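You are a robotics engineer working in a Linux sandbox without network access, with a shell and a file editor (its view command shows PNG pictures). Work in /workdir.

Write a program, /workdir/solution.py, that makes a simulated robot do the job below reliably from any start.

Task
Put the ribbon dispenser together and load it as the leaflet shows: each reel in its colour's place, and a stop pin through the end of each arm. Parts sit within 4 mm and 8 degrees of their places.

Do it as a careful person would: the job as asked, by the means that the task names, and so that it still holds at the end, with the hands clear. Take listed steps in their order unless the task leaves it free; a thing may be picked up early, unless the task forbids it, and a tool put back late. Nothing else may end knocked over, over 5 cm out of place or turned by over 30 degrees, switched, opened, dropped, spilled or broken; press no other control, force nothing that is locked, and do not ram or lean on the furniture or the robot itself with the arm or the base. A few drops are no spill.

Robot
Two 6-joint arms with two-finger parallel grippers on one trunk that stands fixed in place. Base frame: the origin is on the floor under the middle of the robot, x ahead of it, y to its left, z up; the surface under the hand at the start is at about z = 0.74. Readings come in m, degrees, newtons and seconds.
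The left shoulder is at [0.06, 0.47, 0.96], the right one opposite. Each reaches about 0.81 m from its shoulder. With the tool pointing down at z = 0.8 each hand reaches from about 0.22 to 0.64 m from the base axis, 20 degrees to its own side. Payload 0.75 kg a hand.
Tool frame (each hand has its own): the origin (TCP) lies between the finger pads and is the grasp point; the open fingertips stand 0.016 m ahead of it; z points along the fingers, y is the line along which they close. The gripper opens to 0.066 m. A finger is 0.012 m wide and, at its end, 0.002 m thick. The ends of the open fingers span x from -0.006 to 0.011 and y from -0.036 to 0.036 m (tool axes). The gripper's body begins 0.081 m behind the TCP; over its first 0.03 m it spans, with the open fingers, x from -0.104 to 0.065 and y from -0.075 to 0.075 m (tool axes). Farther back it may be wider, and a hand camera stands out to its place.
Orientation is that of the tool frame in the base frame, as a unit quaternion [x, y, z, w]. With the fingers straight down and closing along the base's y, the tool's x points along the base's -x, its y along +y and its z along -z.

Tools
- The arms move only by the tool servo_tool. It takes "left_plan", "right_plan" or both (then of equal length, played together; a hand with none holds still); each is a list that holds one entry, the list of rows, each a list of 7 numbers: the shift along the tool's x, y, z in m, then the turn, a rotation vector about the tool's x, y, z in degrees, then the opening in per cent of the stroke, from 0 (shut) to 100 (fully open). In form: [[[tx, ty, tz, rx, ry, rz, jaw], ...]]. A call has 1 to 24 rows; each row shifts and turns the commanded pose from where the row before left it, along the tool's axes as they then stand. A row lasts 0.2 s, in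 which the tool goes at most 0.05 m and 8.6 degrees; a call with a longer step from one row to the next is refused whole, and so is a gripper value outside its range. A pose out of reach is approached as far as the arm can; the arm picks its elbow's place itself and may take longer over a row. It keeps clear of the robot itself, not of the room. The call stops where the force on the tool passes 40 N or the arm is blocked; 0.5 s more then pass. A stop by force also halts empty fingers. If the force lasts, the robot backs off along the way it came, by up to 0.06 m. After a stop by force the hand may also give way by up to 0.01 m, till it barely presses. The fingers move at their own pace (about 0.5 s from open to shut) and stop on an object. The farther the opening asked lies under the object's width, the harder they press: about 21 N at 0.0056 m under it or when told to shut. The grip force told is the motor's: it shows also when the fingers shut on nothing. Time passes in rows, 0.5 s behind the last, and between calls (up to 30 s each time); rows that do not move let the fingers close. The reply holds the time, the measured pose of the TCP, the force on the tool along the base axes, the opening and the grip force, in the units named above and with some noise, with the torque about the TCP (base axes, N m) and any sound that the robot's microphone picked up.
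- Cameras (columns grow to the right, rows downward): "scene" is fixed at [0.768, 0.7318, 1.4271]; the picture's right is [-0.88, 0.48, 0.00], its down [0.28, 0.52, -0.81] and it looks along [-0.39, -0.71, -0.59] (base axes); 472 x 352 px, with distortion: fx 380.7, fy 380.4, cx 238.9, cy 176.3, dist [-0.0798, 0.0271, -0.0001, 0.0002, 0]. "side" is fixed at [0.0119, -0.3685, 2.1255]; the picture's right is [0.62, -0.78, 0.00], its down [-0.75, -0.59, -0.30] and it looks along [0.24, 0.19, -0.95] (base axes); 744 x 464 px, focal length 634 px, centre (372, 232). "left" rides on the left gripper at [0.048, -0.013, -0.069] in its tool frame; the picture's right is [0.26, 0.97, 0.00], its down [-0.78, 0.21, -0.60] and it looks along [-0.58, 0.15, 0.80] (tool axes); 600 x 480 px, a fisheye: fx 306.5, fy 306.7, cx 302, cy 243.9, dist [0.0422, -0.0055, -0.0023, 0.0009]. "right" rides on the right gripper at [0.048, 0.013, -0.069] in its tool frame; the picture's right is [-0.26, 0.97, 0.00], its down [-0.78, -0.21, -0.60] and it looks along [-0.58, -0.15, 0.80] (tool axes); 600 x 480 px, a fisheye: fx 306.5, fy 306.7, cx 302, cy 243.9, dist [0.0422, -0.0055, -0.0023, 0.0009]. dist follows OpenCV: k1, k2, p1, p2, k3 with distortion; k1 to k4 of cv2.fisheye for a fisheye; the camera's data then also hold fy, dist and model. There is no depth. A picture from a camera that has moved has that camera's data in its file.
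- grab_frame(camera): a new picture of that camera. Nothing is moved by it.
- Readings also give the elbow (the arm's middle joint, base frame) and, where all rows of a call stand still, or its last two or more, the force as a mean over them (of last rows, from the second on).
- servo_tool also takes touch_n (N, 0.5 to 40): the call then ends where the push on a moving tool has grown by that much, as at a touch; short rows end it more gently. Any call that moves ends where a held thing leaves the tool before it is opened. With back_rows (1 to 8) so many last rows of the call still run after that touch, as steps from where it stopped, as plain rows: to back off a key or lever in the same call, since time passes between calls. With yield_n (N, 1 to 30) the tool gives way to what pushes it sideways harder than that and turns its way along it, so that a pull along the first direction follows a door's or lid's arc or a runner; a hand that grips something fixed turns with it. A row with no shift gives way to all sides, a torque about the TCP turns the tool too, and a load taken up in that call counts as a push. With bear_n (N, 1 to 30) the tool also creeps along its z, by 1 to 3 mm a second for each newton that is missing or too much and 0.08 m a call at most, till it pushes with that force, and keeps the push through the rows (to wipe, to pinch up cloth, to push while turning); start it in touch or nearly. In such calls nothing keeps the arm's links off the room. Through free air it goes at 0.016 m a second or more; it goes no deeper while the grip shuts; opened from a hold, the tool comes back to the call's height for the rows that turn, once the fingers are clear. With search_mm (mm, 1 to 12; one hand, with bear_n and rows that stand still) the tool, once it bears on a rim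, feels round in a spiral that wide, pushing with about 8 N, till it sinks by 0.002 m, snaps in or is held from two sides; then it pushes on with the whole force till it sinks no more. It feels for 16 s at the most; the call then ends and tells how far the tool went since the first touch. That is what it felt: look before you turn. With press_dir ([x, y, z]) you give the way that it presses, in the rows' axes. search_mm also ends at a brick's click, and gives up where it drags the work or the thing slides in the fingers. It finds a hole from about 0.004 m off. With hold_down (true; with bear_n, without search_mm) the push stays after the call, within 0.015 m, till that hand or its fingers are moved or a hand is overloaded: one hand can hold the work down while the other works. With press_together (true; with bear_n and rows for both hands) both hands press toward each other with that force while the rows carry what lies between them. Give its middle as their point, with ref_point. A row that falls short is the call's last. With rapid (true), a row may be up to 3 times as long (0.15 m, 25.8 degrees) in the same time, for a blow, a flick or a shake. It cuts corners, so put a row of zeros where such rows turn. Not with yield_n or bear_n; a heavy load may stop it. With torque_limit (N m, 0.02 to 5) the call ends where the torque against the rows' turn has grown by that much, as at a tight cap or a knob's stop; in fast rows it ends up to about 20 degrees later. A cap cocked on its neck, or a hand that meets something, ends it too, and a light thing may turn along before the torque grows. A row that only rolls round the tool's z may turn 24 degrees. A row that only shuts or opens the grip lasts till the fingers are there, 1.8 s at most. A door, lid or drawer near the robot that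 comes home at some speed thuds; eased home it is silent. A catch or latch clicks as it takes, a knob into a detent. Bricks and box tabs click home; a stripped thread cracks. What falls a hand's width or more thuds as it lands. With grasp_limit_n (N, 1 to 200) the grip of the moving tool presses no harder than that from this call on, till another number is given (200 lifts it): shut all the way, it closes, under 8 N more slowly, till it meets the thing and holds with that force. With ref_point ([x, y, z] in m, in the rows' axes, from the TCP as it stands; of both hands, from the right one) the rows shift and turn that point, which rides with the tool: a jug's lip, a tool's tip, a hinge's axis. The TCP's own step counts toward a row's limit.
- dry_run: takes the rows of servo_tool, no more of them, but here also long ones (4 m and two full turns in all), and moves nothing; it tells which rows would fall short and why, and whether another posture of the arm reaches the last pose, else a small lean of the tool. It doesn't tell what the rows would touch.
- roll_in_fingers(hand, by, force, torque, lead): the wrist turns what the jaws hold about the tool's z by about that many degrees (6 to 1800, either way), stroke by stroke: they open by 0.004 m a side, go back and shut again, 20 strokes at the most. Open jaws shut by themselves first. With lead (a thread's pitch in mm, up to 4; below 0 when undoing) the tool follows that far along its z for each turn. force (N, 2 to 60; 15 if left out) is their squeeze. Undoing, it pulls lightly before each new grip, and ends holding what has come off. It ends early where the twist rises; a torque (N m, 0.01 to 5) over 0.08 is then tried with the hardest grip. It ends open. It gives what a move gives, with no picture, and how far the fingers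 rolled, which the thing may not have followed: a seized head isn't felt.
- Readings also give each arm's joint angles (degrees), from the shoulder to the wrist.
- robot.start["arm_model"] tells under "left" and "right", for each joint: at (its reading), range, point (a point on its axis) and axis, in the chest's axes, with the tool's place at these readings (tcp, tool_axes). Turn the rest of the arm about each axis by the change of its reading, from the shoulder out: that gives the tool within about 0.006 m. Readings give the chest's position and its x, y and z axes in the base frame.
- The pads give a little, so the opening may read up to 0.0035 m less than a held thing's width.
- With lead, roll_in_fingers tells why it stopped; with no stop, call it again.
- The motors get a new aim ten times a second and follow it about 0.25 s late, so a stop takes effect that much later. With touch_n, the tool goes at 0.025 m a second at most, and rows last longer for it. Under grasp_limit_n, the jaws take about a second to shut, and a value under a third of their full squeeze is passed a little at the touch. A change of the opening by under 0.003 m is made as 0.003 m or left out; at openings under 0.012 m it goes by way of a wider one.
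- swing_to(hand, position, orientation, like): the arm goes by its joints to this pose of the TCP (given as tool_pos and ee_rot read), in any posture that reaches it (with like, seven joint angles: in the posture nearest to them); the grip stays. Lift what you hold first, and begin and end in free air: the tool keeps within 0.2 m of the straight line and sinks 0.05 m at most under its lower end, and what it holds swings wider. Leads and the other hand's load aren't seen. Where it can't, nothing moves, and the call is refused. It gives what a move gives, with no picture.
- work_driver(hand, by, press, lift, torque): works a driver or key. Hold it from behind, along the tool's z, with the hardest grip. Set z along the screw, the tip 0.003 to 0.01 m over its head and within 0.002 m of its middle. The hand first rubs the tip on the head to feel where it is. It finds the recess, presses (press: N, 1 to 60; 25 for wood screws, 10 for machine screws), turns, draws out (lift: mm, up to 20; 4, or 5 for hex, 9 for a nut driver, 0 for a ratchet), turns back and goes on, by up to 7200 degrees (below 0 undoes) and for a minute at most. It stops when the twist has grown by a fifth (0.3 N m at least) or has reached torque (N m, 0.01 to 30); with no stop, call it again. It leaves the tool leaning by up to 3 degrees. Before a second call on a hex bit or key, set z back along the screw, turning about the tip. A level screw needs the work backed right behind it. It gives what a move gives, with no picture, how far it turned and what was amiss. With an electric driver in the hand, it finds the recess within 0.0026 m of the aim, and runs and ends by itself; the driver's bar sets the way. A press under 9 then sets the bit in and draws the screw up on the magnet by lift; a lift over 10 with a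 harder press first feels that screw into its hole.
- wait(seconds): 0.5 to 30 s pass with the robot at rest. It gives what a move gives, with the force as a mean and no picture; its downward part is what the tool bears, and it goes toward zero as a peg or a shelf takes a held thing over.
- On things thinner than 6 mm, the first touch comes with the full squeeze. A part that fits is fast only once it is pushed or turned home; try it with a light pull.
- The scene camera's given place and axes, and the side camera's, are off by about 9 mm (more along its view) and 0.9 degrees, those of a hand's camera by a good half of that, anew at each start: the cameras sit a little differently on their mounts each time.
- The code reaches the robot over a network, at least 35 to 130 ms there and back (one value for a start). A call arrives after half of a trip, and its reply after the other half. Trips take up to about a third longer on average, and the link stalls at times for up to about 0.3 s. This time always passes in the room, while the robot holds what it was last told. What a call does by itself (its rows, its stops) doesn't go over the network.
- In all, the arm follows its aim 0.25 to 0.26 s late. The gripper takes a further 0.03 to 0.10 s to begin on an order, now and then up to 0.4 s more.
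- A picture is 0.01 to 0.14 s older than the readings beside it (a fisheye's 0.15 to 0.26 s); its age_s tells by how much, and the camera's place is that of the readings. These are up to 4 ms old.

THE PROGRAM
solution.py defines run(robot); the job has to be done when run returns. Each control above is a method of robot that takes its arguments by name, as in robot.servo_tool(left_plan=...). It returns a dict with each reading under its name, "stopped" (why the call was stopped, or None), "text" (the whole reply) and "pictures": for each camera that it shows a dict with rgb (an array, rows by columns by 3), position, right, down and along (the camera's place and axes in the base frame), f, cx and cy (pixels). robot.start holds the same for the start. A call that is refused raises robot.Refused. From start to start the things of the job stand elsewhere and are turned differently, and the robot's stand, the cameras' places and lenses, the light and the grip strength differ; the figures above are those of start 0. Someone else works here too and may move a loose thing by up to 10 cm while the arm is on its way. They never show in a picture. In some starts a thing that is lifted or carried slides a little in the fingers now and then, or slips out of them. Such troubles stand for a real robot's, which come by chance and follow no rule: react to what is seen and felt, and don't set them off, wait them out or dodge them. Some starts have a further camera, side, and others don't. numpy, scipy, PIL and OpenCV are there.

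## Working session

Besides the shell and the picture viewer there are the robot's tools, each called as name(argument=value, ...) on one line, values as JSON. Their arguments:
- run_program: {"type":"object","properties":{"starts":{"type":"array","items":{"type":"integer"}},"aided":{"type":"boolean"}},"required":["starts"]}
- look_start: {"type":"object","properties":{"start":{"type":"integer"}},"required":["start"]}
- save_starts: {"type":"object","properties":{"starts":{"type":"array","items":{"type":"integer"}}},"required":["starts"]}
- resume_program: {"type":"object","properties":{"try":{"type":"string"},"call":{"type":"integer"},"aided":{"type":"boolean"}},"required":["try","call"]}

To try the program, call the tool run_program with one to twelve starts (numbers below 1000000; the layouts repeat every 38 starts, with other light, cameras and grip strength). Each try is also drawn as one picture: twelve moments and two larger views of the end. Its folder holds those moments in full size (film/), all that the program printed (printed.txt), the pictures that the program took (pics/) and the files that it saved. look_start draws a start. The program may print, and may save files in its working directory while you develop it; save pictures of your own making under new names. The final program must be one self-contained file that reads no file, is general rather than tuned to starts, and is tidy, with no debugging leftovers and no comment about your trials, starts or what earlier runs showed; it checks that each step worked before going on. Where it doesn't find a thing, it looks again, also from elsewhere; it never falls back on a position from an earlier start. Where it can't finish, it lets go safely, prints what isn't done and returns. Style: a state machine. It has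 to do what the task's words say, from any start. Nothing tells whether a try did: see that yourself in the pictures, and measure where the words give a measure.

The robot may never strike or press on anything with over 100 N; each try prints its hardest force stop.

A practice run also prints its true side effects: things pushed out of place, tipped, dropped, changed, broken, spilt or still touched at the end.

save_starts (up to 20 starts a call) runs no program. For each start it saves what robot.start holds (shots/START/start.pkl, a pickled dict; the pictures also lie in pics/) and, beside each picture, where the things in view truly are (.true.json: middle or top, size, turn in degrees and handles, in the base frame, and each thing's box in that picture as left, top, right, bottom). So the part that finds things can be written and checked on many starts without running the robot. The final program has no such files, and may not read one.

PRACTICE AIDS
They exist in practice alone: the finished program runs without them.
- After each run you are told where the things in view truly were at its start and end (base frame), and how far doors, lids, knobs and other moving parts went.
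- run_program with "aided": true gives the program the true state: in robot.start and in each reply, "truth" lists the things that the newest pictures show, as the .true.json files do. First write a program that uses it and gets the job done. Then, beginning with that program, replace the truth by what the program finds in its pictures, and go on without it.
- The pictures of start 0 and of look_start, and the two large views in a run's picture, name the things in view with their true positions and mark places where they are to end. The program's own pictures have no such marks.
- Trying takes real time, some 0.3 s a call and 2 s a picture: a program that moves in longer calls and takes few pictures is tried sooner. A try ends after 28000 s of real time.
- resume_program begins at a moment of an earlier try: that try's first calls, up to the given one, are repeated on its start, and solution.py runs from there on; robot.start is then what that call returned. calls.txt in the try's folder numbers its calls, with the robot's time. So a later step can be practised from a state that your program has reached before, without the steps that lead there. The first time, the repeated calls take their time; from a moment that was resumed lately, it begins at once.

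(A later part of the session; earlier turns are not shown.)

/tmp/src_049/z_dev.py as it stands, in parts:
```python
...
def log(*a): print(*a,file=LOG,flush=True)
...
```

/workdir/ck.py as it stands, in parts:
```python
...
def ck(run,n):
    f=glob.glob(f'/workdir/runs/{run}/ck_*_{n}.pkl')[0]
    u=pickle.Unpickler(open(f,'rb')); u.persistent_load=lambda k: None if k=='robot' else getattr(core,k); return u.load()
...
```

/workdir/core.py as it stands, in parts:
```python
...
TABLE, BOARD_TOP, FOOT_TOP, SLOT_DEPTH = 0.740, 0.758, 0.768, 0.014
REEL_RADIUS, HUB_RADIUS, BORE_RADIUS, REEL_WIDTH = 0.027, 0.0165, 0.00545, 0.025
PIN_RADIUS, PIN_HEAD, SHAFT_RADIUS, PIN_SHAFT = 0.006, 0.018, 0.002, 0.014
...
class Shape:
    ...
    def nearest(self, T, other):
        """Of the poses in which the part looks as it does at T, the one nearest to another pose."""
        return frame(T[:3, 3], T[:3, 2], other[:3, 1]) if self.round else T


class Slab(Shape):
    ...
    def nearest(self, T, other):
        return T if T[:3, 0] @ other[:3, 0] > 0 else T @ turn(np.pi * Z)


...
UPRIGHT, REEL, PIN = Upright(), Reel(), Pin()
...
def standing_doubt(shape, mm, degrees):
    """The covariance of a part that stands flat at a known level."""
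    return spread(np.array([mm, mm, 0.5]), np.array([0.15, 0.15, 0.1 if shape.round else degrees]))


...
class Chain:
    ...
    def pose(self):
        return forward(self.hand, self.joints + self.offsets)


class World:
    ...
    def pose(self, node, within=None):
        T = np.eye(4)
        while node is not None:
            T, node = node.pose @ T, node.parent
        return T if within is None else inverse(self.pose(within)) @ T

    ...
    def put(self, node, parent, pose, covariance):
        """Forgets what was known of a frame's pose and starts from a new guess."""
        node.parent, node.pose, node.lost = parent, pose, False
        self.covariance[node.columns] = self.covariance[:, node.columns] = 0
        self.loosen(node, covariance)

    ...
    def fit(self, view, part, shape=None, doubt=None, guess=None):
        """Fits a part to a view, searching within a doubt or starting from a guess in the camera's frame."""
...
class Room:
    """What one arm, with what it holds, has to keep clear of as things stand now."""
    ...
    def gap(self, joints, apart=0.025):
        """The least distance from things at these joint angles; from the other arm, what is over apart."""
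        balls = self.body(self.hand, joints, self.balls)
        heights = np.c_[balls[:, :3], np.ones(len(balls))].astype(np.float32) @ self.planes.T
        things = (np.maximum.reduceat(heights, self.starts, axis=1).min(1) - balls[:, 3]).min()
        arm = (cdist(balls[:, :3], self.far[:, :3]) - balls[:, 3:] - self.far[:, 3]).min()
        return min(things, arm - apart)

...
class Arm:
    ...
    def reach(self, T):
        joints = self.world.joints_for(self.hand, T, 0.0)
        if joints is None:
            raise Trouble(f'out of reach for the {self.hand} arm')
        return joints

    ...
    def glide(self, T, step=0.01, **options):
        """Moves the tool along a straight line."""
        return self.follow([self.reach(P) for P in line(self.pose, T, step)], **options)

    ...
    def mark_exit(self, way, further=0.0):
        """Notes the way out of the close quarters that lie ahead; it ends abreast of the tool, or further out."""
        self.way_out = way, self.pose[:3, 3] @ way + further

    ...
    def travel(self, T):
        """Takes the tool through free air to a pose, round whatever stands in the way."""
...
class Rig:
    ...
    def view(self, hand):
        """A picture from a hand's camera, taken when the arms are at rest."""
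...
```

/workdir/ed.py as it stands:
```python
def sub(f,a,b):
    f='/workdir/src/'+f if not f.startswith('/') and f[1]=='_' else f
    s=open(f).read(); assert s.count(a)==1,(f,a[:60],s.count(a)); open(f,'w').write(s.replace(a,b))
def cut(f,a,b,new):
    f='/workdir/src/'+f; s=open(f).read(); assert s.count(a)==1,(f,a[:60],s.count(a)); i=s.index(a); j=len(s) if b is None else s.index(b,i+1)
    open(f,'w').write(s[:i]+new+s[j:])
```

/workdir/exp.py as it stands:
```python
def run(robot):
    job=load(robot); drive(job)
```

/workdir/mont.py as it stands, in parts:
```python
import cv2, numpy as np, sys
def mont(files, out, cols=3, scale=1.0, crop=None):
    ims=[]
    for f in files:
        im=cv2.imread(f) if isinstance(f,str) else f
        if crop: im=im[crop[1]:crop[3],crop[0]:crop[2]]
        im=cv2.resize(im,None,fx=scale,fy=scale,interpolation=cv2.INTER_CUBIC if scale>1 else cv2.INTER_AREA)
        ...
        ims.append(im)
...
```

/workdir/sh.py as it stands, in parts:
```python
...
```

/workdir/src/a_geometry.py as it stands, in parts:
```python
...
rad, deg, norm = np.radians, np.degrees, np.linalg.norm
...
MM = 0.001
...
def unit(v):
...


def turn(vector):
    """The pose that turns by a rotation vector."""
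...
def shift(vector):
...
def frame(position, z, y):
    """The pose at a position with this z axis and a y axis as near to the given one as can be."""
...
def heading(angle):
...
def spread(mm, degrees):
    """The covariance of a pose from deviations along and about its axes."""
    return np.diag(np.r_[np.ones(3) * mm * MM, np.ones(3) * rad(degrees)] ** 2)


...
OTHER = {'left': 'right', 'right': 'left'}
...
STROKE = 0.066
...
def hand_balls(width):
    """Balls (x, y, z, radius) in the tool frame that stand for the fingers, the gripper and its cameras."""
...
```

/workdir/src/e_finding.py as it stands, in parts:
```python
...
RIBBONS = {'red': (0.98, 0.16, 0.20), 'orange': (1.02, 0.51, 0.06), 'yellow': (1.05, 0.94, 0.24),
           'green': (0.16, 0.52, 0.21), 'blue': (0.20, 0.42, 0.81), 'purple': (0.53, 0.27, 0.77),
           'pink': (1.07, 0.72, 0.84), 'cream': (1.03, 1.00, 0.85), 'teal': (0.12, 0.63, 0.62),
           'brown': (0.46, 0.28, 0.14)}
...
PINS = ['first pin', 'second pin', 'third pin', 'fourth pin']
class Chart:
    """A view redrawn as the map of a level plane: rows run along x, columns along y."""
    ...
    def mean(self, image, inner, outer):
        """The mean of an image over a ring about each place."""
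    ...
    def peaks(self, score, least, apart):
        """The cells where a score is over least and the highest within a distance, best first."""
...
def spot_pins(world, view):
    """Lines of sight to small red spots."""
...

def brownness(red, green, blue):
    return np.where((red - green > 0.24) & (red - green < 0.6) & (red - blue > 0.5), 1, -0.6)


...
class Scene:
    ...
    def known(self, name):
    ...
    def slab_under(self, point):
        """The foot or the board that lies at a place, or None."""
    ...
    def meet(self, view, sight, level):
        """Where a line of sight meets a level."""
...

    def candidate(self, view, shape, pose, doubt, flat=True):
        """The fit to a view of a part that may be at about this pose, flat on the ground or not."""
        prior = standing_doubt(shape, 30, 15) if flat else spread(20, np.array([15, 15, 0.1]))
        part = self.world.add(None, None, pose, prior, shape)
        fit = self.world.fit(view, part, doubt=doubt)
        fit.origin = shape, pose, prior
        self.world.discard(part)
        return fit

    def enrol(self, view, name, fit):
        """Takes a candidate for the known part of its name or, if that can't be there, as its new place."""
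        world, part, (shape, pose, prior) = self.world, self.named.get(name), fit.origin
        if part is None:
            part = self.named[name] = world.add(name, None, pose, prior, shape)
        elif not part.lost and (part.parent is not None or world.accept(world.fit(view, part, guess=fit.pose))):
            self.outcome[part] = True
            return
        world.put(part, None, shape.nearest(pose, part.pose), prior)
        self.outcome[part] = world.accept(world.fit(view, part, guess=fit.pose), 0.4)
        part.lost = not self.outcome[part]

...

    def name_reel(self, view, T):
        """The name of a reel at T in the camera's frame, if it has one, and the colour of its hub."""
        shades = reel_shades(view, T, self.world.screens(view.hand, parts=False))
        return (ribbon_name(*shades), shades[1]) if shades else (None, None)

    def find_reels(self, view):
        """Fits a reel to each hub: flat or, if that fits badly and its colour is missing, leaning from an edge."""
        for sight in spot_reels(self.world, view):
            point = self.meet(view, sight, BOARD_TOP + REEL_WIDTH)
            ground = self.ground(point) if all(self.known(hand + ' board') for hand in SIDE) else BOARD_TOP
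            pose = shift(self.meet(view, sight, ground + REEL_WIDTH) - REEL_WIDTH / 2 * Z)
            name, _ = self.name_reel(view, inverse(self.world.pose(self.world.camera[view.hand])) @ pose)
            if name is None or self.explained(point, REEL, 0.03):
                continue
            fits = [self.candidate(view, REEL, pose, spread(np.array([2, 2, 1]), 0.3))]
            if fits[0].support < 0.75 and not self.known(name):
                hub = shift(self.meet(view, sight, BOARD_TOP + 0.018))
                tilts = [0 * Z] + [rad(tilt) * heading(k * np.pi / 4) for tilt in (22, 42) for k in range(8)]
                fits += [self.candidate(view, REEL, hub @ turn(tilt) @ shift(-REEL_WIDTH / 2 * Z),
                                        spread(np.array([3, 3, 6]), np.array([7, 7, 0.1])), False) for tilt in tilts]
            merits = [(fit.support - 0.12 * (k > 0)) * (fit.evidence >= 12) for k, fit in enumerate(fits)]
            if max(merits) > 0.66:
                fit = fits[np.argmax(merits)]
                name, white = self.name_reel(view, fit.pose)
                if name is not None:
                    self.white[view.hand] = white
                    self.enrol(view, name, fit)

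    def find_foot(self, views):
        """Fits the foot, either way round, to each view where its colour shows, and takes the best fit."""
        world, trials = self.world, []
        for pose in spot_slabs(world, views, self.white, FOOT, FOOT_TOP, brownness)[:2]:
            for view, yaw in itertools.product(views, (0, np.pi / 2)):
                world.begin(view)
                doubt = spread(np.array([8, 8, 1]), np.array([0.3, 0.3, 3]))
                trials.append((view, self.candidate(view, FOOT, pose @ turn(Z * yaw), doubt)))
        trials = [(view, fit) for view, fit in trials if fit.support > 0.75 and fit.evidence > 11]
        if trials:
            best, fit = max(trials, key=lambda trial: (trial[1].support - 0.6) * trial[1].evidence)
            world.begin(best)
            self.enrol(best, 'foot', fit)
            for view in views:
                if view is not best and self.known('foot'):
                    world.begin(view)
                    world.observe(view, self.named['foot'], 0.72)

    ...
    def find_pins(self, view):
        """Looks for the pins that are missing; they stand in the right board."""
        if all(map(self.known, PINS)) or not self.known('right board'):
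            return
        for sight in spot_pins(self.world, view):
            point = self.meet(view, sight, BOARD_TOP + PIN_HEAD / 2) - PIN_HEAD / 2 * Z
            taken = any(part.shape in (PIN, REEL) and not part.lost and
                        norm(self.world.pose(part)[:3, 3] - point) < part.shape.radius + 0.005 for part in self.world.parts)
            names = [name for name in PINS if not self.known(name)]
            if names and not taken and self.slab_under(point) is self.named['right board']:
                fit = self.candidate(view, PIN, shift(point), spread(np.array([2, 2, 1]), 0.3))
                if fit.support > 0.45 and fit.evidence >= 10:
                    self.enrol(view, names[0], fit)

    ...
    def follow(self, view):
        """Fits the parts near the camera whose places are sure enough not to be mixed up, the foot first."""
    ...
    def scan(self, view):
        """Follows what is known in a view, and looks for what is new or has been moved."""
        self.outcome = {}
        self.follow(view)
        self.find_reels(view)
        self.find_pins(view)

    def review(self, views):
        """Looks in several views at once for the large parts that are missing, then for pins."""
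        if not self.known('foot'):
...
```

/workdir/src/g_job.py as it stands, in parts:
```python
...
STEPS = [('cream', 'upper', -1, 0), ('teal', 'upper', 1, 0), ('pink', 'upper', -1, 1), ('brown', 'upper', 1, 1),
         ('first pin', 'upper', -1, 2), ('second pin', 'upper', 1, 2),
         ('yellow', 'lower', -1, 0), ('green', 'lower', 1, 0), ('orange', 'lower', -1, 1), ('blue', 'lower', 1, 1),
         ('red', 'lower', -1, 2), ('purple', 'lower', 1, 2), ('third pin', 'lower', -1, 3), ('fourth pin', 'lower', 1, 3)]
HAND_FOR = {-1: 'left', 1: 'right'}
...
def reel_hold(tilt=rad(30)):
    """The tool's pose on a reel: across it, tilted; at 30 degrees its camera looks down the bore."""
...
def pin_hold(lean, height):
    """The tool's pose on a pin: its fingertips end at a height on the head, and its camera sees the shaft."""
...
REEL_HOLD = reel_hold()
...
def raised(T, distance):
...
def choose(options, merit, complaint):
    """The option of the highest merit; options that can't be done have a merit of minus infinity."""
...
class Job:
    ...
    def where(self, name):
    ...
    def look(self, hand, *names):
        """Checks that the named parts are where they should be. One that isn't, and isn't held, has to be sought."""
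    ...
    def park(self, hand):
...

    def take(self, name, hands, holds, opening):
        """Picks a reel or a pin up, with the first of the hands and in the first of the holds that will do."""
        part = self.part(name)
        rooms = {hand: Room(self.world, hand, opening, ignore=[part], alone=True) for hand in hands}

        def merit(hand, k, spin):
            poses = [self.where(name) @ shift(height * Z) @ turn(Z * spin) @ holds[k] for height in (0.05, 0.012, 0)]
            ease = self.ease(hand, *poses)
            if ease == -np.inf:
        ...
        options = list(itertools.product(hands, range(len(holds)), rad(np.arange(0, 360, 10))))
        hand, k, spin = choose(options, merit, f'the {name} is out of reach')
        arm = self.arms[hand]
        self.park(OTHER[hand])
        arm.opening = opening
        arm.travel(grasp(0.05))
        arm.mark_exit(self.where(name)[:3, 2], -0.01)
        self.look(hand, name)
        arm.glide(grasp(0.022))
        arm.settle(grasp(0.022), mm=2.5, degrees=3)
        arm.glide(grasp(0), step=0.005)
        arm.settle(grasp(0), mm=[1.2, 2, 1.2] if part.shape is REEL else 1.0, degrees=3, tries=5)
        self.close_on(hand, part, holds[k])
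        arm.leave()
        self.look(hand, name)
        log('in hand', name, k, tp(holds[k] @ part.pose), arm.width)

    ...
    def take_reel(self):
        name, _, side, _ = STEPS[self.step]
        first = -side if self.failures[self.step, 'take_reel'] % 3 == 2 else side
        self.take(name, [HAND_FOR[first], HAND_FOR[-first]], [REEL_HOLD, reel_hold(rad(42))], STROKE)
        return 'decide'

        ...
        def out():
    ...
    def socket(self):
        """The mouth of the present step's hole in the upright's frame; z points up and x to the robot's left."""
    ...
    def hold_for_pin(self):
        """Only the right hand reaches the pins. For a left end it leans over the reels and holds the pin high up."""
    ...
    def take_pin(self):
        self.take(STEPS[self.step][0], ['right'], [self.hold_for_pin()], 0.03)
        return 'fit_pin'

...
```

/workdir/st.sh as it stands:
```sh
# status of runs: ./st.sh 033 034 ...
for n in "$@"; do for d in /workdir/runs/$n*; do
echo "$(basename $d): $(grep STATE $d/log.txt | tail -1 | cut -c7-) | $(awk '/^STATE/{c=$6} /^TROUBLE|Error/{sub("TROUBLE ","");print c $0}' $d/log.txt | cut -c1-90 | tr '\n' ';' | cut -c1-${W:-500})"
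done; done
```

```bash
cd /workdir && W=700 ./st.sh 051; W=700 ./st.sh 052; n=$(grep -n "STATE take_reel 11" runs/051_start233/log.txt | head -1 | cut -d: -f1); sed -n "$n,+75p" runs/051_start233/log.txt | cut -c1-200
```

```text
051_start233: None 11 at call 954, t=1650.4, cpu=133 | 57,take_upright 0 the upright does not show where it should be;648,thread_reel 11 the purple has slipped out of the right hand;665,take_reel 11 the purple does not show where it should be;670,search 11 the purple is nowhere to be seen;807,search 11 the purple is nowhere to be seen;
052_start243: None 13 at call 909, t=1351.8, cpu=116 | 
STATE take_reel 11 at call 636, t=973.1, cpu=69
  view 634 l foot:0.91/12/0 upright:0.94/16/1 red:0.91/21/3
   [637] 978.8 servo l n=24  p=[0.2526, 0.274, 1.0024] F=[0.0, 0.0, -2.4] w=0.066  
   [638] 982.0 servo l n=13  p=[0.2472, 0.415, 1.0485] F=[1.0, -0.2, -3.6] w=0.066  
   [639] 985.6 servo r n=15  p=[0.3175, -0.2028, 0.8267] F=[-3.7, -4.2, 1.0] w=0.066  
  view 641 r purple:0.18/24/0 purple:1.00/24/19 foot:1.00/3/0
   [642] 988.2 servo r n=3  p=[0.3132, -0.2091, 0.7998] F=[1.4, 1.4, 2.6] w=0.066  
   [643] 989.8 servo r n=5  p=[0.3123, -0.2078, 0.7776] F=[-3.5, -4.1, 2.5] w=0.066  
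   [644] 991.3 servo r n=1 {'grasp_limit_n': 200} p=[0.3133, -0.207, 0.7775] F=[-2.6, -3.2, 2.1] w=0.0523  
   [645] 993.2 servo r n=7  p=[0.3144, -0.2055, 0.818] F=[0.0, -0.5, -3.0] w=0.0523  
in hand purple 0 [ 0.9   0.14 -0.13  1.8   0.32  0.  ] 0.0523
STATE thread_reel 11 at call 648, t=995.6, cpu=70
  view 647 r purple:1.00/24/1 foot:1.00/2/1
   [649] 1001.5 servo r n=24  p=[0.2997, -0.2847, 1.1259] F=[4.6, 1.9, 0.8] w=0.0523  
   [650] 1004.2 servo r n=22  p=[0.3371, -0.2074, 1.0609] F=[1.2, -0.4, 2.6] w=0.0 {'heard': 'thud', 'stopped in row 11 (right hand)': 'the held thing left the tool; the commanded pose is now the meas
TROUBLE thread_reel 11 the purple has slipped out of the right hand
STATE search 11 at call 651, t=1005.3, cpu=71
   [652] 1006.2 swing r n=0  p=[0.3367, -0.2072, 1.0603] F=[0.3, 0.3, 0.2] w=0.0  
   [653] 1011.6 servo r n=24  p=[0.3453, -0.1998, 0.9102] F=[-3.2, -4.7, -0.1] w=0.066  
  view 655 r foot:0.85/11/1 second pin:0.82/23/2 blue:1.00/7/0 brown:0.87/21/0 upright:0.61/6/0
   [656] 1015.0 servo r n=6  p=[0.3923, -0.1722, 0.9103] F=[-5.2, -4.0, -1.0] w=0.066  
  view 658 r foot:0.87/11/1 brown:1.00/5/0 blue:0.90/26/0 green:0.77/10/1 yellow:0.81/5/0 fourth pin:0.73/16/3 upright:0.94/7/0 orange:0.75/4/0
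   [659] 1018.9 servo r n=8  p=[0.2834, -0.1706, 0.9107] F=[3.8, 3.8, -0.1] w=0.066  
  view 661 r foot:0.81/10/0 blue:0.84/24/0 second pin:0.78/26/0 green:0.81/5/0 brown:0.78/25/1 teal:0.89/12/1 cream:0.79/6/1 upright:0.69/16/1 pink:0.77/7/1
   [662] 1022.8 servo r n=9  p=[0.3916, -0.3328, 0.9114] F=[4.5, 2.2, -0.8] w=0.066  
STATE take_reel 11 at call 665, t=1027.4, cpu=75
  view 664 r foot:0.78/8/1 purple:0.68/28/0
   [666] 1031.9 servo r n=19  p=[0.3256, -0.159, 0.807] F=[0.7, -1.3, 1.5] w=0.066  
TROUBLE take_reel 11 the purple does not show where it should be
  view 668 r purple:0.14/24/0 purple:0.15/24/1 purple:0.14/24/1 purple:0.21/24/1 foot:1.00/7/8 upright:0.78/14/1
   [669] 1034.6 servo r n=1  p=[0.3252, -0.1587, 0.8065] F=[1.3, 0.2, 0.5] w=0.066  
STATE search 11 at call 670, t=1035.6, cpu=76
   [671] 1041.2 servo r n=24  p=[0.3288, -0.149, 0.9123] F=[-0.4, -1.1, -2.7] w=0.066  
   [672] 1042.1 servo r n=2  p=[0.3298, -0.1496, 0.9141] F=[-0.8, -0.5, -2.1] w=0.066  
  view 674 r purple:0.29/28/3 purple:0.35/27/1 purple:0.24/26/0 purple:0.18/30/1 foot:0.80/12/1 second pin:0.92/22/1 blue:0.99/12/0 brown:0.67/25/0 teal:0.97/12/1 cream:0.56/8/0 upright:0.56/20/1 pink
   [675] 1045.7 servo r n=4  p=[0.348, -0.1485, 0.9112] F=[-4.2, -3.1, 0.4] w=0.066  
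  view 677 r purple:0.22/26/1 purple:0.29/30/5 purple:0.28/29/1 purple:0.15/30/2 foot:0.87/12/0 second pin:0.88/22/0 brown:0.66/26/1 blue:0.91/15/0 teal:0.88/11/0 cream:0.78/4/0 upright:0.51/19/1
   [678] 1050.0 servo r n=7  p=[0.2386, -0.1473, 0.9106] F=[3.6, 5.0, -0.5] w=0.066  
  view 680 r purple:0.21/28/1 purple:0.38/30/6 purple:0.35/30/1 purple:0.35/30/0 foot:0.92/10/0 blue:0.90/28/0 green:0.88/12/1 second pin:0.84/12/0 brown:0.78/23/1 yellow:1.00/8/1 teal:1.00/11/0 orang
   [681] 1055.2 servo r n=12  p=[0.457, -0.1479, 0.9116] F=[-5.5, -4.0, -0.2] w=0.066  
  view 683 r foot:0.58/9/1 second pin:1.00/12/0 brown:0.81/14/1 teal:0.74/5/1 blue:0.80/14/1 green:0.69/6/2 fourth pin:0.79/15/6 third pin:0.81/16/0 upright:0.93/15/2
   [684] 1060.4 servo r n=13  p=[0.3477, -0.3108, 0.9112] F=[3.5, 2.7, -1.2] w=0.066  
  view 686 r purple:0.43/29/1 purple:0.48/28/1 purple:0.49/28/0 purple:0.49/28/0 foot:0.75/5/0 blue:0.86/16/0 upright:1.00/4/0
   [687] 1067.8 servo r n=11  p=[0.2512, -0.4216, 1.0487] F=[0.4, -0.1, -2.9] w=0.066  
   [688] 1072.5 servo r n=12  p=[0.2389, -0.3089, 0.9098] F=[1.5, -0.6, 1.3] w=0.066  
  view 690 r purple:0.31/29/1 purple:0.32/29/0 purple:0.36/28/0 purple:0.38/28/7 foot:0.79/9/0 brown:0.77/26/0 teal:1.00/11/0 upright:0.73/8/0
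   [691] 1077.3 servo r n=12  p=[0.2514, -0.4211, 1.0487] F=[0.1, 0.8, -3.0] w=0.066  
   [692] 1081.9 servo l n=19  p=[0.2333, 0.0185, 0.9178] F=[-2.4, 5.4, -0.1] w=0.066  
  view 694 l purple:0.43/26/5 purple:0.42/26/3 purple:0.36/26/2 purple:0.29/20/3 foot:0.91/14/3 red:0.98/15/1 orange:0.96/12/1 yellow:0.89/10/2 green:0.97/6/1 blue:0.83/12/1 first pin:0.91/8/5 pink:0.
   [695] 1088.0 servo l n=19  p=[0.2485, 0.4148, 1.0482] F=[2.9, -2.3, 2.2] w=0.066  
   [696] 1091.3 servo r n=13  p=[0.4577, -0.3112, 0.9118] F=[-5.1, -2.3, -0.7] w=0.066  
  view 698 r purple:0.46/9/3 purple:0.60/9/7 purple:0.58/9/1 purple:0.69/9/0 foot:0.90/8/0 third pin:0.76/15/4 fourth pin:0.77/16/2 upright:0.79/5/0
   [699] 1096.2 servo r n=13  p=[0.2512, -0.4225, 1.0475] F=[2.8, 0.8, 1.8] w=0.066  
   [700] 1101.5 servo l n=23  p=[0.4615, 0.0415, 0.9167] F=[-8.4, 7.8, -1.4] w=0.066  
  view 702 l foot:0.83/6/5 first pin:0.83/18/5 pink:0.92/8/2 cream:0.90/7/1 teal:0.99/7/2 brown:0.91/7/4 second pin:0.90/11/5
   [703] 1108.2 servo l n=23  p=[0.2499, 0.4158, 1.0495] F=[3.4, -0.3, 1.9] w=0.066  
   [704] 1113.7 servo r n=24  p=[0.4848, -0.21, 0.9254] F=[-3.5, -3.3, -0.9] w=0.066  
   [705] 1115.5 servo r n=6  p=[0.4954, -0.1617, 0.891] F=[-5.1, -4.0, 0.6] w=0.066  
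  view 707 r purple:0.28/31/0 purple:0.25/31/0 purple:0.28/31/0 purple:0.38/31/1 foot:0.97/9/3 fourth pin:0.90/5/4 third pin:0.89/9/3
   [708] 1119.8 servo r n=8  p=[0.4921, -0.303, 0.8907] F=[5.0, 1.8, -1.1] w=0.066  
  view 710 r third pin:0.38/9/4 fourth pin:0.47/13/5
   [711] 1127.3 servo r n=24  p=[0.27, -0.4203, 1.0417] F=[3.8, 1.5, 1.7] w=0.066  
   [712] 1128.9 servo r n=4  p=[0.2505, -0.4216, 1.048] F=[3.4, 1.2, 0.9] w=0.066  
   [713] 1134.4 servo l n=24  p=[0.492, 0.1551, 0.9692] F=[-4.7, 4.7, -0.8] w=0.066  
   [714] 1137.0 servo l n=10  p=[0.5037, 0.0403, 0.8978] F=[-5.4, 6.5, 0.0] w=0.066  
  view 716 l foot:0.97/6/1 cream:0.86/15/4 first pin:0.85/20/3 pink:1.00/9/2 upright:0.80/5/2
   [717] 1144.0 servo l n=24  p=[0.3481, 0.3593, 1.0495] F=[3.9, -1.9, 2.3] w=0.066  
   [718] 1146.6 servo l n=10  p=[0.2494, 0.4145, 1.0491] F=[3.6, -0.5, 2.4] w=0.066  
   [719] 1149.6 servo r n=12  p=[0.3462, -0.4732, 0.9104] F=[1.5, 0.0, 2.4] w=0.066  
  view 721 r
   [722] 1153.9 servo r n=12  p=[0.2508, -0.4218, 1.0484] F=[0.6, -0.3, -2.7] w=0.066  
   [723] 1157.3 servo l n=14  p=[0.3445, 0.1794, 0.9194] F=[-3.0, 3.6, -0.1] w=0.066  
  view 725 l foot:0.92/10/1 first pin:0.89/22/2 red:0.70/17/0 pink:0.83/24/0 cream:0.81/11/0 teal:0.68/5/0 upright:0.67/8/1
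   [726] 1162.1 servo l n=14  p=[0.2504, 0.4154, 1.0492] F=[4.2, -1.5, 1.8] w=0.066  
   [727] 1165.2 servo r n=12  p=[0.2353, -0.4754, 0.9111] F=[2.2, 1.4, 1.5] w=0.066  
  view 729 r purple:0.34/26/1 purple:0.35/26/2 purple:0.30/25/1 purple:0.28/25/0
```

```bash
cd /workdir && python3 sh.py cols=3 sc=0.5 051_start233:655 051_start233:661 051_start233:664 051_start233:668 051_start233:674 051_start233:686
```

```text
(no output)
```

View /workdir/v/a.png

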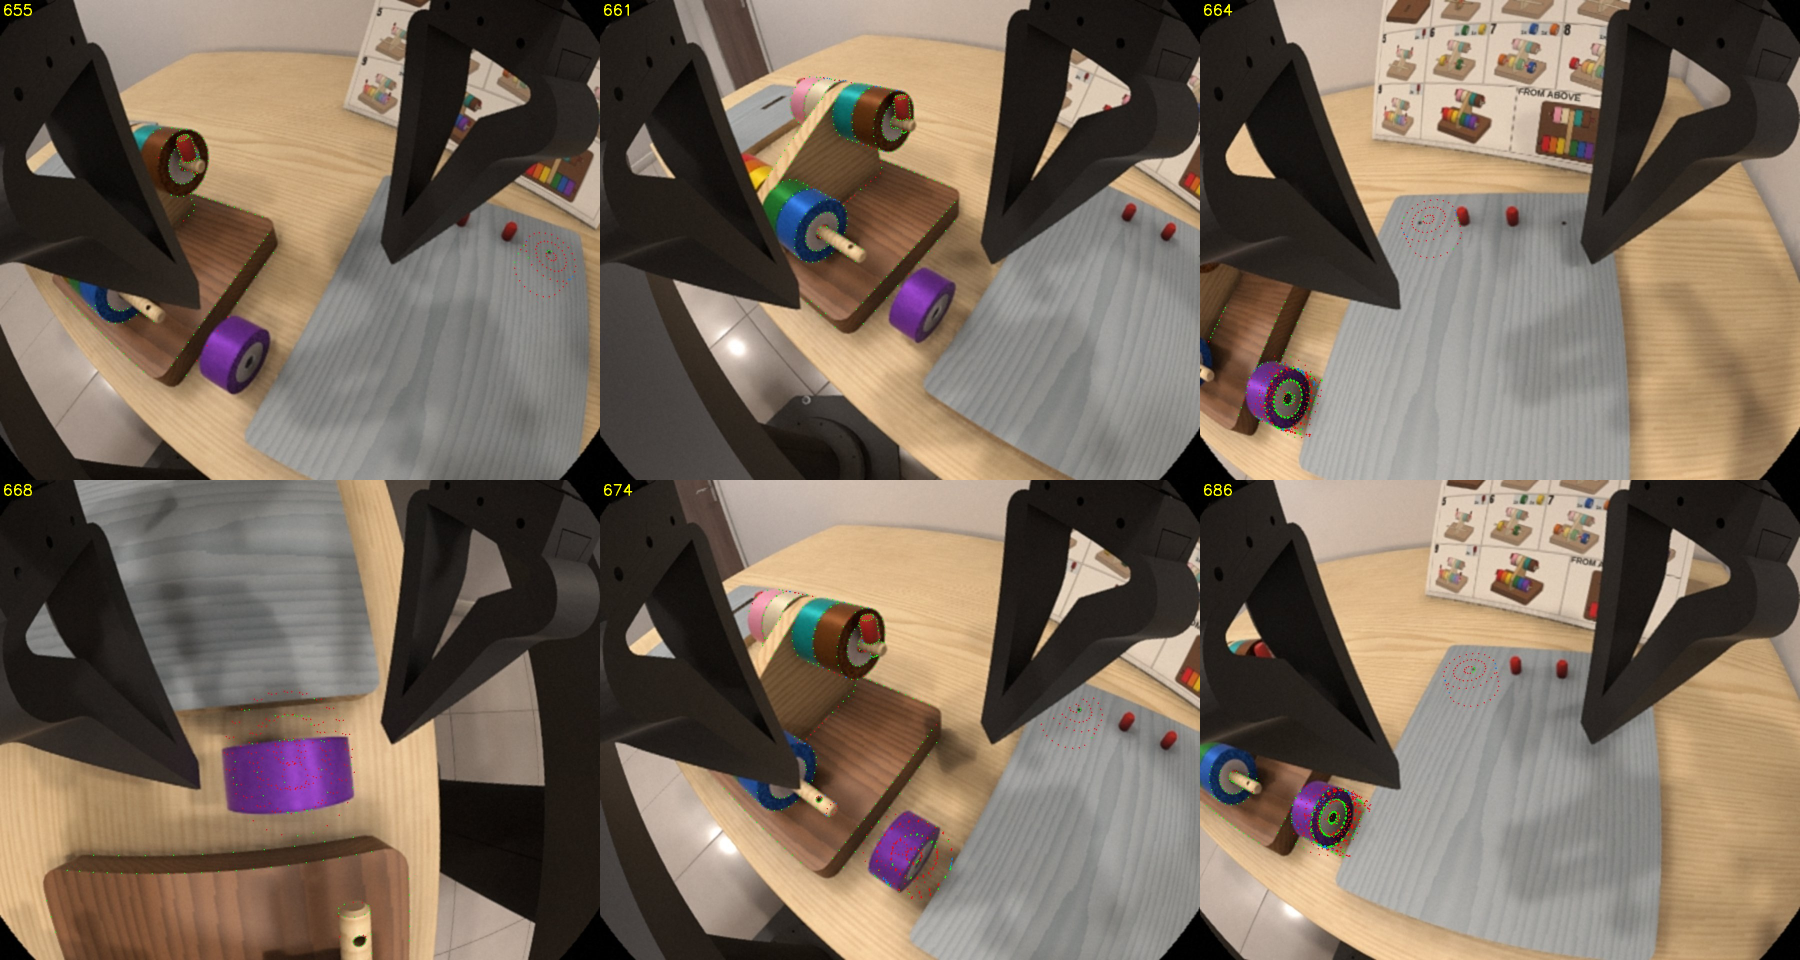

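```bash
cd /workdir && cp -r src /tmp/src_052 && cat > e_tmp.py <<'EOF'
from ed import *
sub('e_finding.py','''def brownness(''','''def spot_ribbon(world, view, colour):
    """Lines of sight to patches of a ribbon's colour that are about as large as a reel."""
    chart = Chart(world, view, BOARD_TOP + REEL_RADIUS, 0.003)
    like = chart.seen / (1 + (np.arccos(np.clip(unit(chart.rgb) @ unit(colour), 0, 1)) / rad(8)) ** 2)
    score = chart.mean(like, 0, 0.014) - chart.mean(like, 0.036, 0.048) / (chart.mean(chart.seen, 0.036, 0.048) + 0.01)
    return [chart.sights[cell] for cell in chart.peaks(score, 0.15, 0.04)[:3]]


def brownness(''')
sub('e_finding.py','''    def candidate(self, view, shape, pose, doubt, flat=True):
        """The fit to a view of a part that may be at about this pose, flat on the ground or not."""
        prior = standing_doubt(shape, 30, 15) if flat else spread(20, np.array([15, 15, 0.1]))
''','''    def candidate(self, view, shape, pose, doubt, prior=None):
        """The fit to a view of a part that may be at about this pose; without a prior, it is flat on the ground."""
        prior = standing_doubt(shape, 30, 15) if prior is None else prior
''')
sub('e_finding.py','''                fits += [self.candidate(view, REEL, hub @ turn(tilt) @ shift(-REEL_WIDTH / 2 * Z),
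                                        spread(np.array([3, 3, 6]), np.array([7, 7, 0.1])), False) for tilt in tilts]
''','''                doubt, prior = spread([3, 3, 6], [7, 7, 0.1]), spread(20, [15, 15, 0.1])
                fits += [self.candidate(view, REEL, hub @ turn(tilt) @ shift(-REEL_WIDTH / 2 * Z), doubt, prior)
                         for tilt in tilts]
''')
sub('e_finding.py','''        world.put(part, None, shape.nearest(pose, part.pose), prior)''','''        world.put(part, None, pose if shape.round else shape.nearest(pose, part.pose), prior)''')
sub('e_finding.py','''    def find_foot(self, views):''','''    def find_fallen(self, view, part):
        """Looks for a reel or a pin that lies on its side, pointing any way, where its colour shows."""
        shape, fits = part.shape, []
        if shape is PIN:
            sights, middle, yaws = spot_pins(self.world, view), PIN_HEAD / 2, np.arange(0, 360, 20)
        else:
            colour = self.white.get(view.hand, 1) * np.array(RIBBONS[part.name])
            sights, middle, yaws = spot_ribbon(self.world, view, colour), 0.0, np.arange(0, 180, 15)
        for sight in sights:
            for ground in {self.ground(self.meet(view, sight, level + shape.girth / 2)) for level in (TABLE, FOOT_TOP)}:
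                point = self.meet(view, sight, ground + shape.girth / 2)
                if not self.occupied(point - middle * Z):
                    poses = [frame(point, heading(yaw), heading(yaw + np.pi / 2)) @ shift(-middle * Z) for yaw in rad(yaws)]
                    doubt = spread(shape.girth / MM * np.array([0.02, 0.1, 0.1]) + 0.5, [6, 2, 0.1])
                    fits += [self.candidate(view, shape, pose, doubt, spread([3, 20, 20], [15, 5, 0.1])) for pose in poses]
        fits = [fit for fit in fits if fit.evidence >= 12]
        log('fallen', part.name, len(sights), sorted((round(float(fit.support), 2) for fit in fits), reverse=True)[:30:3])
        if fits and max(fit.support for fit in fits) > 0.72:
            self.enrol(view, part.name, max(fits, key=lambda fit: fit.support))

    def find_foot(self, views):''')
sub('e_finding.py','''            taken = any(part.shape in (PIN, REEL) and not part.lost and
                        norm(self.world.pose(part)[:3, 3] - point) < part.shape.radius + 0.005 for part in self.world.parts)
            names = [name for name in PINS if not self.known(name)]
            if names and not taken and self.slab_under(point) is self.named['right board']:''','''            names = [name for name in PINS if not self.known(name)]
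            if names and not self.occupied(point) and self.slab_under(point) is self.named['right board']:''')
sub('e_finding.py','''    def name_reel(self, view, T):''','''    def occupied(self, point):
        """Whether a known reel or pin is at a point."""
        return any(part.shape.round and not part.lost and norm(self.world.pose(part)[:3, 3] - point) < part.shape.radius + 0.005
                   for part in self.world.parts)

    def name_reel(self, view, T):''')
sub('e_finding.py','''        self.follow(view)
        self.find_reels(view)
''','''        self.follow(view)
        for part in self.world.parts[:]:
            if part.lost and part.shape.round:
                self.find_fallen(view, part)
        self.find_reels(view)
''')
cut('g_job.py','    def take(self, name, hands, holds, opening):','''        arm.glide(grasp(0.022))''','''    def lying(self, name):
        """Whether a reel or a pin lies on its side."""
        return abs(self.where(name)[2, 2]) < 0.5

    def take(self, name, hands, holds, opening):
        """Picks a reel or a pin up, with the first of the hands and in the first of the holds that will do."""
        part, lying = self.part(name), self.lying(name)
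        rooms = {hand: Room(self.world, hand, opening, ignore=[part], alone=True) for hand in hands}
        up = Z if lying else self.where(name)[:3, 2]
        faces = [np.eye(4)] + [turn(np.pi * X)] * (lying and part.shape is REEL)
        turns = [face @ turn(Z * spin) for face in faces for spin in rad(np.arange(0, 360, 10))]

        def merit(hand, k, turned):
            poses = [shift(height * up) @ self.where(name) @ turned @ holds[k] for height in (0.05, 0.012, 0)]
            ease = self.ease(hand, *poses)
            if ease == -np.inf:
                return ease
            path = [self.arms[hand].reach(T) for T in poses]
            gaps = [rooms[hand].gap(joints) for joints in path]
            cost = 2 * hands.index(hand) + 0.5 * k + 0.05 * abs(path[-1][5]) + lying * abs(poses[-1][2, 1])
            ease += np.interp(min(gaps[:2]), [0, 0.009, 0.015], [-5, 0, 0.25]) - cost
            return ease if min(gaps) > (-0.001 if lying and part.shape is PIN else 0.002) else -np.inf

        def grasp(height):
            return shift(height * up) @ self.where(name) @ turned @ holds[k]

        hand, k, turned = choose(list(itertools.product(hands, range(len(holds)), turns)), merit, f'the {name} is out of reach')
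        arm = self.arms[hand]
        self.park(OTHER[hand])
        arm.opening = opening
        arm.travel(grasp(0.05))
        arm.mark_exit(up, -0.01)
        self.look(hand, name)
''')
sub('g_job.py','''        self.take(name, [HAND_FOR[first], HAND_FOR[-first]], [REEL_HOLD, reel_hold(rad(42))], STROKE)''',
'''        tilts = rad([42, 50, 58] if self.lying(name) else [30, 42])
        self.take(name, [HAND_FOR[first], HAND_FOR[-first]], [reel_hold(tilt) for tilt in tilts], STROKE)''')
sub('g_job.py','''        self.take(STEPS[self.step][0], ['right'], [self.hold_for_pin()], 0.03)''','''        name = STEPS[self.step][0]
        holds = [pin_hold(lean, 0.009) for lean in rad([44, 48, 52])] if self.lying(name) else [self.hold_for_pin()]
        self.take(name, ['right'], holds, 0.03)''')
EOF
python3 e_tmp.py && sed -i 's/np.r_\[np.ones(3) \* mm \* MM, np.ones(3) \* rad(degrees)\]/np.r_[np.ones(3) * mm * MM, np.ones(3) * rad(degrees)]/' src/a_geometry.py && python3 build.py && python3 build.py exp.py && python3 -c "import solution" && cat > t37.py <<'EOF'
# which pin leans fit at the sockets?
from ck import *
import re
core.log=lambda *a:None
for run in ('052_start243','050_start236','049_start230','049_start250','049_start244'):
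    txt=open(f'runs/{run}/log.txt').read()
    for step,n in re.findall(r'STATE fit_pin (\d+) at call (\d+)',txt):
        job=ck(run,int(n)); W=job.world; pin=job.part(STEPS[int(step)][0]); home=job.where('upright')@job.socket(); out=[]
        room=Room(W,'right',0.012,alone=True); room.balls=hand_balls(0.012)
        for L in (36,40,44,48,52):
            T=home@shift(0.002*Z)@pin_hold(rad(L),0.009); e=job.ease('right',raised(T,0.04),T)
            out.append(f'{L}:{deg(e):.0f}/{room.gap(job.arms["right"].reach(T))*1000:.0f}' if e>-9 else f'{L}:-')
        print(run,step,*out)
EOF
python3 t37.py
```

```text
052_start243 4 36:25/-2 40:25/-2 44:25/-2 48:25/-3 52:25/-5
052_start243 5 36:25/3 40:25/4 44:25/4 48:25/4 52:25/5
052_start243 12 36:25/-0 40:21/-1 44:18/-2 48:16/-4 52:16/-10
052_start243 13 36:19/4 40:20/4 44:22/4 48:25/5 52:25/5
050_start236 4 36:- 40:- 44:13/-2 48:14/-3 52:15/-5
050_start236 5 36:25/3 40:25/4 44:25/4 48:25/4 52:25/4
050_start236 12 36:22/-0 40:23/-1 44:24/-2 48:24/-4 52:24/-10
050_start236 13 36:25/4 40:25/4 44:25/4 48:25/5 52:25/5
049_start230 4 36:25/-1 40:25/-1 44:25/-2 48:25/-3 52:25/-5
049_start230 5 36:25/4 40:25/4 44:25/4 48:25/5 52:25/5
049_start230 12 36:25/-0 40:20/-1 44:16/-2 48:14/-4 52:14/-10
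049_start230 13 36:17/4 40:18/5 44:20/5 48:23/5 52:25/6
049_start250 4 36:23/-1 40:24/-1 44:25/-2 48:25/-3 52:25/-5
049_start250 5 36:25/4 40:25/4 44:25/5 48:25/5 52:25/5
049_start250 12 36:25/-1 40:25/-1 44:25/-2 48:24/-4 52:24/-10
049_start250 13 36:25/4 40:25/5 44:25/5 48:25/5 52:25/6
049_start244 4 36:25/-1 40:25/-1 44:25/-2 48:25/-3 52:25/-4
049_start244 5 36:25/3 40:25/4 44:25/4 48:25/4 52:25/4
049_start244 12 36:25/-0 40:23/-1 44:20/-2 48:20/-4 52:20/-10
049_start244 13 36:24/4 40:25/5 44:25/5 48:25/5 52:25/6
```

```bash
cd /workdir && sed -i 's/holds = \[pin_hold(lean, 0.009) for lean in rad(\[44, 48, 52\])\]/holds = [pin_hold(lean, 0.010) for lean in rad([44, 47, 50])]/' src/g_job.py && python3 build.py && python3 build.py exp.py && python3 -c "import solution" && grep -c "0.010) for lean in rad(\[44" solution.py; grep -n "" runs/051_start233/calls.txt | sed -n '645,655p' | cut -c1-100; head -3 runs/051_start233/calls.txt | cut -c1-150
```

```text
1
645:645 993.2 s servo_tool
646:646 994.3 s wait
647:647 994.3 s grab_frame
648:648 995.6 s wait
649:649 1001.5 s servo_tool
650:650 1004.2 s servo_tool
651:651 1005.3 s wait
652:652 1006.2 s swing_to
653:653 1011.6 s servo_tool
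654:654 1012.6 s wait
655:655 1012.7 s grab_frame
1 1.2 s wait
2 2.0 s swing_to
3 5.8 s servo_tool
```

resume_program(try="051_start233", call=651)

```text
start 233: the program ran to its end; ended at 1310 s after 133 calls; force stops 0; side effects: none; picture: runs/053_start233/film.png
truly, at the start (base frame, m): dispenser foot middle [0.457, 0.02, 0.754], turned -118.0 degrees; dispenser upright middle [0.615, 0.333, 0.806], turned -159.0 degrees; ribbon reel middle [0.379, 0.459, 0.77], turned -85.0 degrees; ribbon reel middle [0.321, -0.381, 0.77], turned -87.0 degrees; ribbon reel middle [0.303, 0.366, 0.77], turned -85.0 degrees; ribbon reel middle [0.405, -0.376, 0.77], turned -87.0 degrees; ribbon reel middle [0.31, 0.281, 0.77], turned -85.0 degrees; ribbon reel middle [0.311, -0.21, 0.77], turned -87.0 degrees; ribbon reel middle [0.295, 0.452, 0.77], turned -85.0 degrees; ribbon reel middle [0.393, 0.288, 0.77], turned -85.0 degrees; ribbon reel middle [0.316, -0.296, 0.77], turned -87.0 degrees; ribbon reel middle [0.395, -0.205, 0.77], turned -87.0 degrees; stop pin middle [0.535, -0.208, 0.761], turned -87.0 degrees; stop pin middle [0.538, -0.257, 0.761], turned -87.0 degrees; stop pin middle [0.54, -0.307, 0.761], turned -87.0 degrees; stop pin middle [0.543, -0.357, 0.761], turned -87.0 degrees
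truly, at the end (base frame, m): dispenser foot middle [0.311, -0.021, 0.754], turned -87.0 degrees; dispenser upright middle [0.311, -0.021, 0.814], turned -87.0 degrees; ribbon reel middle [0.307, 0.015, 0.78], turned -178.0 degrees; ribbon reel middle [0.309, 0.054, 0.795], turned 2.0 degrees; ribbon reel middle [0.307, 0.081, 0.795], turned -178.0 degrees; ribbon reel middle [0.316, -0.042, 0.795], turned 3.0 degrees; ribbon reel middle [0.32, -0.068, 0.795], turned -177.0 degrees; ribbon reel middle [0.363, -0.319, 0.77], turned -114.0 degrees; ribbon reel middle [0.359, 0.027, 0.855], turned -177.0 degrees; ribbon reel middle [0.551, 0.023, 0.767], turned 172.0 degrees; ribbon reel middle [0.551, -0.13, 0.767], turned -49.0 degrees; ribbon reel middle [0.58, -0.045, 0.767], turned -1.0 degrees; stop pin middle [0.459, 0.081, 0.746], turned 97.0 degrees; stop pin middle [0.537, -0.256, 0.761], turned -86.0 degrees; stop pin middle [0.54, -0.306, 0.761], turned -86.0 degrees; stop pin middle [0.411, -0.062, 0.756], turned 36.0 degrees
TypeError: can't multiply sequence by non-int of type 'numpy.bool'
```

```bash
cd /workdir && grep -v "^   \[" runs/053_start233/log.txt | cut -c1-200 | head -14; tail -5 runs/053_start233/log.txt | cut -c1-200
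```

```text
resume at [1006.2, 0.2483, 0.3088]
/workdir/runs/049_start230/ck_1000.4_0.247_0.3122_648.pkl
STATE thread_reel 11 at call 649, t=1007.2, cpu=1
TROUBLE thread_reel 11 the upright does not show where it should be
STATE search 11 at call 655, t=1018.8, cpu=3
  view 654 r purple:0.10/24/0 purple:0.15/24/2 purple:0.94/23/29 purple:0.94/23/5 foot:0.20/12/2 foot:0.30/13/4 foot:0.21/12/4 foot:0.17/12/1 upright:0.20/29/7 blue:0.24/21/1 second pin:0.26/13/10 bro
  view 659 l foot:0.02/8/0 foot:0.15/9/20 foot:0.39/13/8 foot:0.49/8/5 cream:0.19/10/0 first pin:0.13/12/0 pink:0.27/12/0 teal:0.37/14/1 brown:0.46/12/2 second pin:0.16/13/0 yellow:0.22/15/0 orange:0.
  view 663 l foot:0.16/11/0 foot:0.15/11/1 foot:0.42/9/11 foot:0.32/7/18 first pin:0.32/10/1 pink:0.16/22/0 cream:0.38/11/0 teal:0.46/11/1 brown:0.61/12/4 second pin:0.34/10/1 red:0.48/9/0 orange:0.61
  view 666 l foot:0.15/15/0 foot:0.21/14/4 foot:0.27/13/7 foot:0.60/10/6 red:0.30/15/1 orange:0.55/12/3 yellow:0.20/8/0 green:0.28/7/0 first pin:0.22/16/1 blue:0.23/10/1 purple:0.29/30/8 upright:0.21/
  view 670 l foot:0.11/13/0 foot:0.11/13/3 foot:0.26/16/14 foot:0.25/16/2 purple:0.12/29/3 brown:0.35/6/1 teal:0.17/6/1 cream:0.17/7/1 pink:0.41/8/0 blue:0.27/12/1 first pin:0.05/11/0 green:0.14/13/0 
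  view 673 l foot:0.13/9/0 foot:0.17/9/2 foot:0.31/15/15 foot:0.38/11/4 second pin:0.33/6/8 brown:0.03/12/0 teal:0.20/12/4 cream:0.38/11/1 purple:0.21/6/0 pink:0.20/12/0 first pin:0.21/10/0 blue:0.54/
  view 677 l foot:0.05/10/0 foot:0.10/7/5 foot:0.63/8/28 foot:0.73/9/7 first pin:0.03/20/0 red:0.35/22/2 pink:0.18/25/1 cream:0.21/12/1 teal:0.05/8/0 brown:0.28/10/4 upright:0.16/15/0
  view 680 l foot:0.04/9/0 foot:0.02/5/4 foot:0.55/7/19 foot:0.20/7/14 pink:0.21/6/4 red:0.18/21/2 orange:0.34/13/4 yellow:0.32/12/1 green:0.10/7/0 upright:0.18/17/1 blue:0.16/7/0
  view 684 l foot:0.02/7/0 foot:0.13/7/3 foot:0.31/6/23 foot:0.52/3/17 first pin:0.38/13/3 pink:0.41/15/1 cream:0.21/9/0 orange:0.64/15/1 red:0.31/12/3 yellow:0.28/12/0 upright:0.10/9/0
                          ~~~~~~~~~~~~~~~~~~^~~~~~~~~~~~~~~~~~~~~~~~~~~~~~~~
TypeError: can't multiply sequence by non-int of type 'numpy.bool'

PARTS cream [396.   2. 856.]; red [293.  45. 811.]; blue [300. -73. 811.]; pink [394.  26. 855.]; yellow [296.  -5. 811.]; brown [400. -67. 855.]; purple [ 359. -318.  770.]; orange [295.  20. 810.]; 
offsets [array([-1.3 ,  0.24, -0.09,  3.54, -0.78,  0.01]), array([-0.47,  0.14, -0.4 ,  1.01,  2.15,  2.97])]
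```

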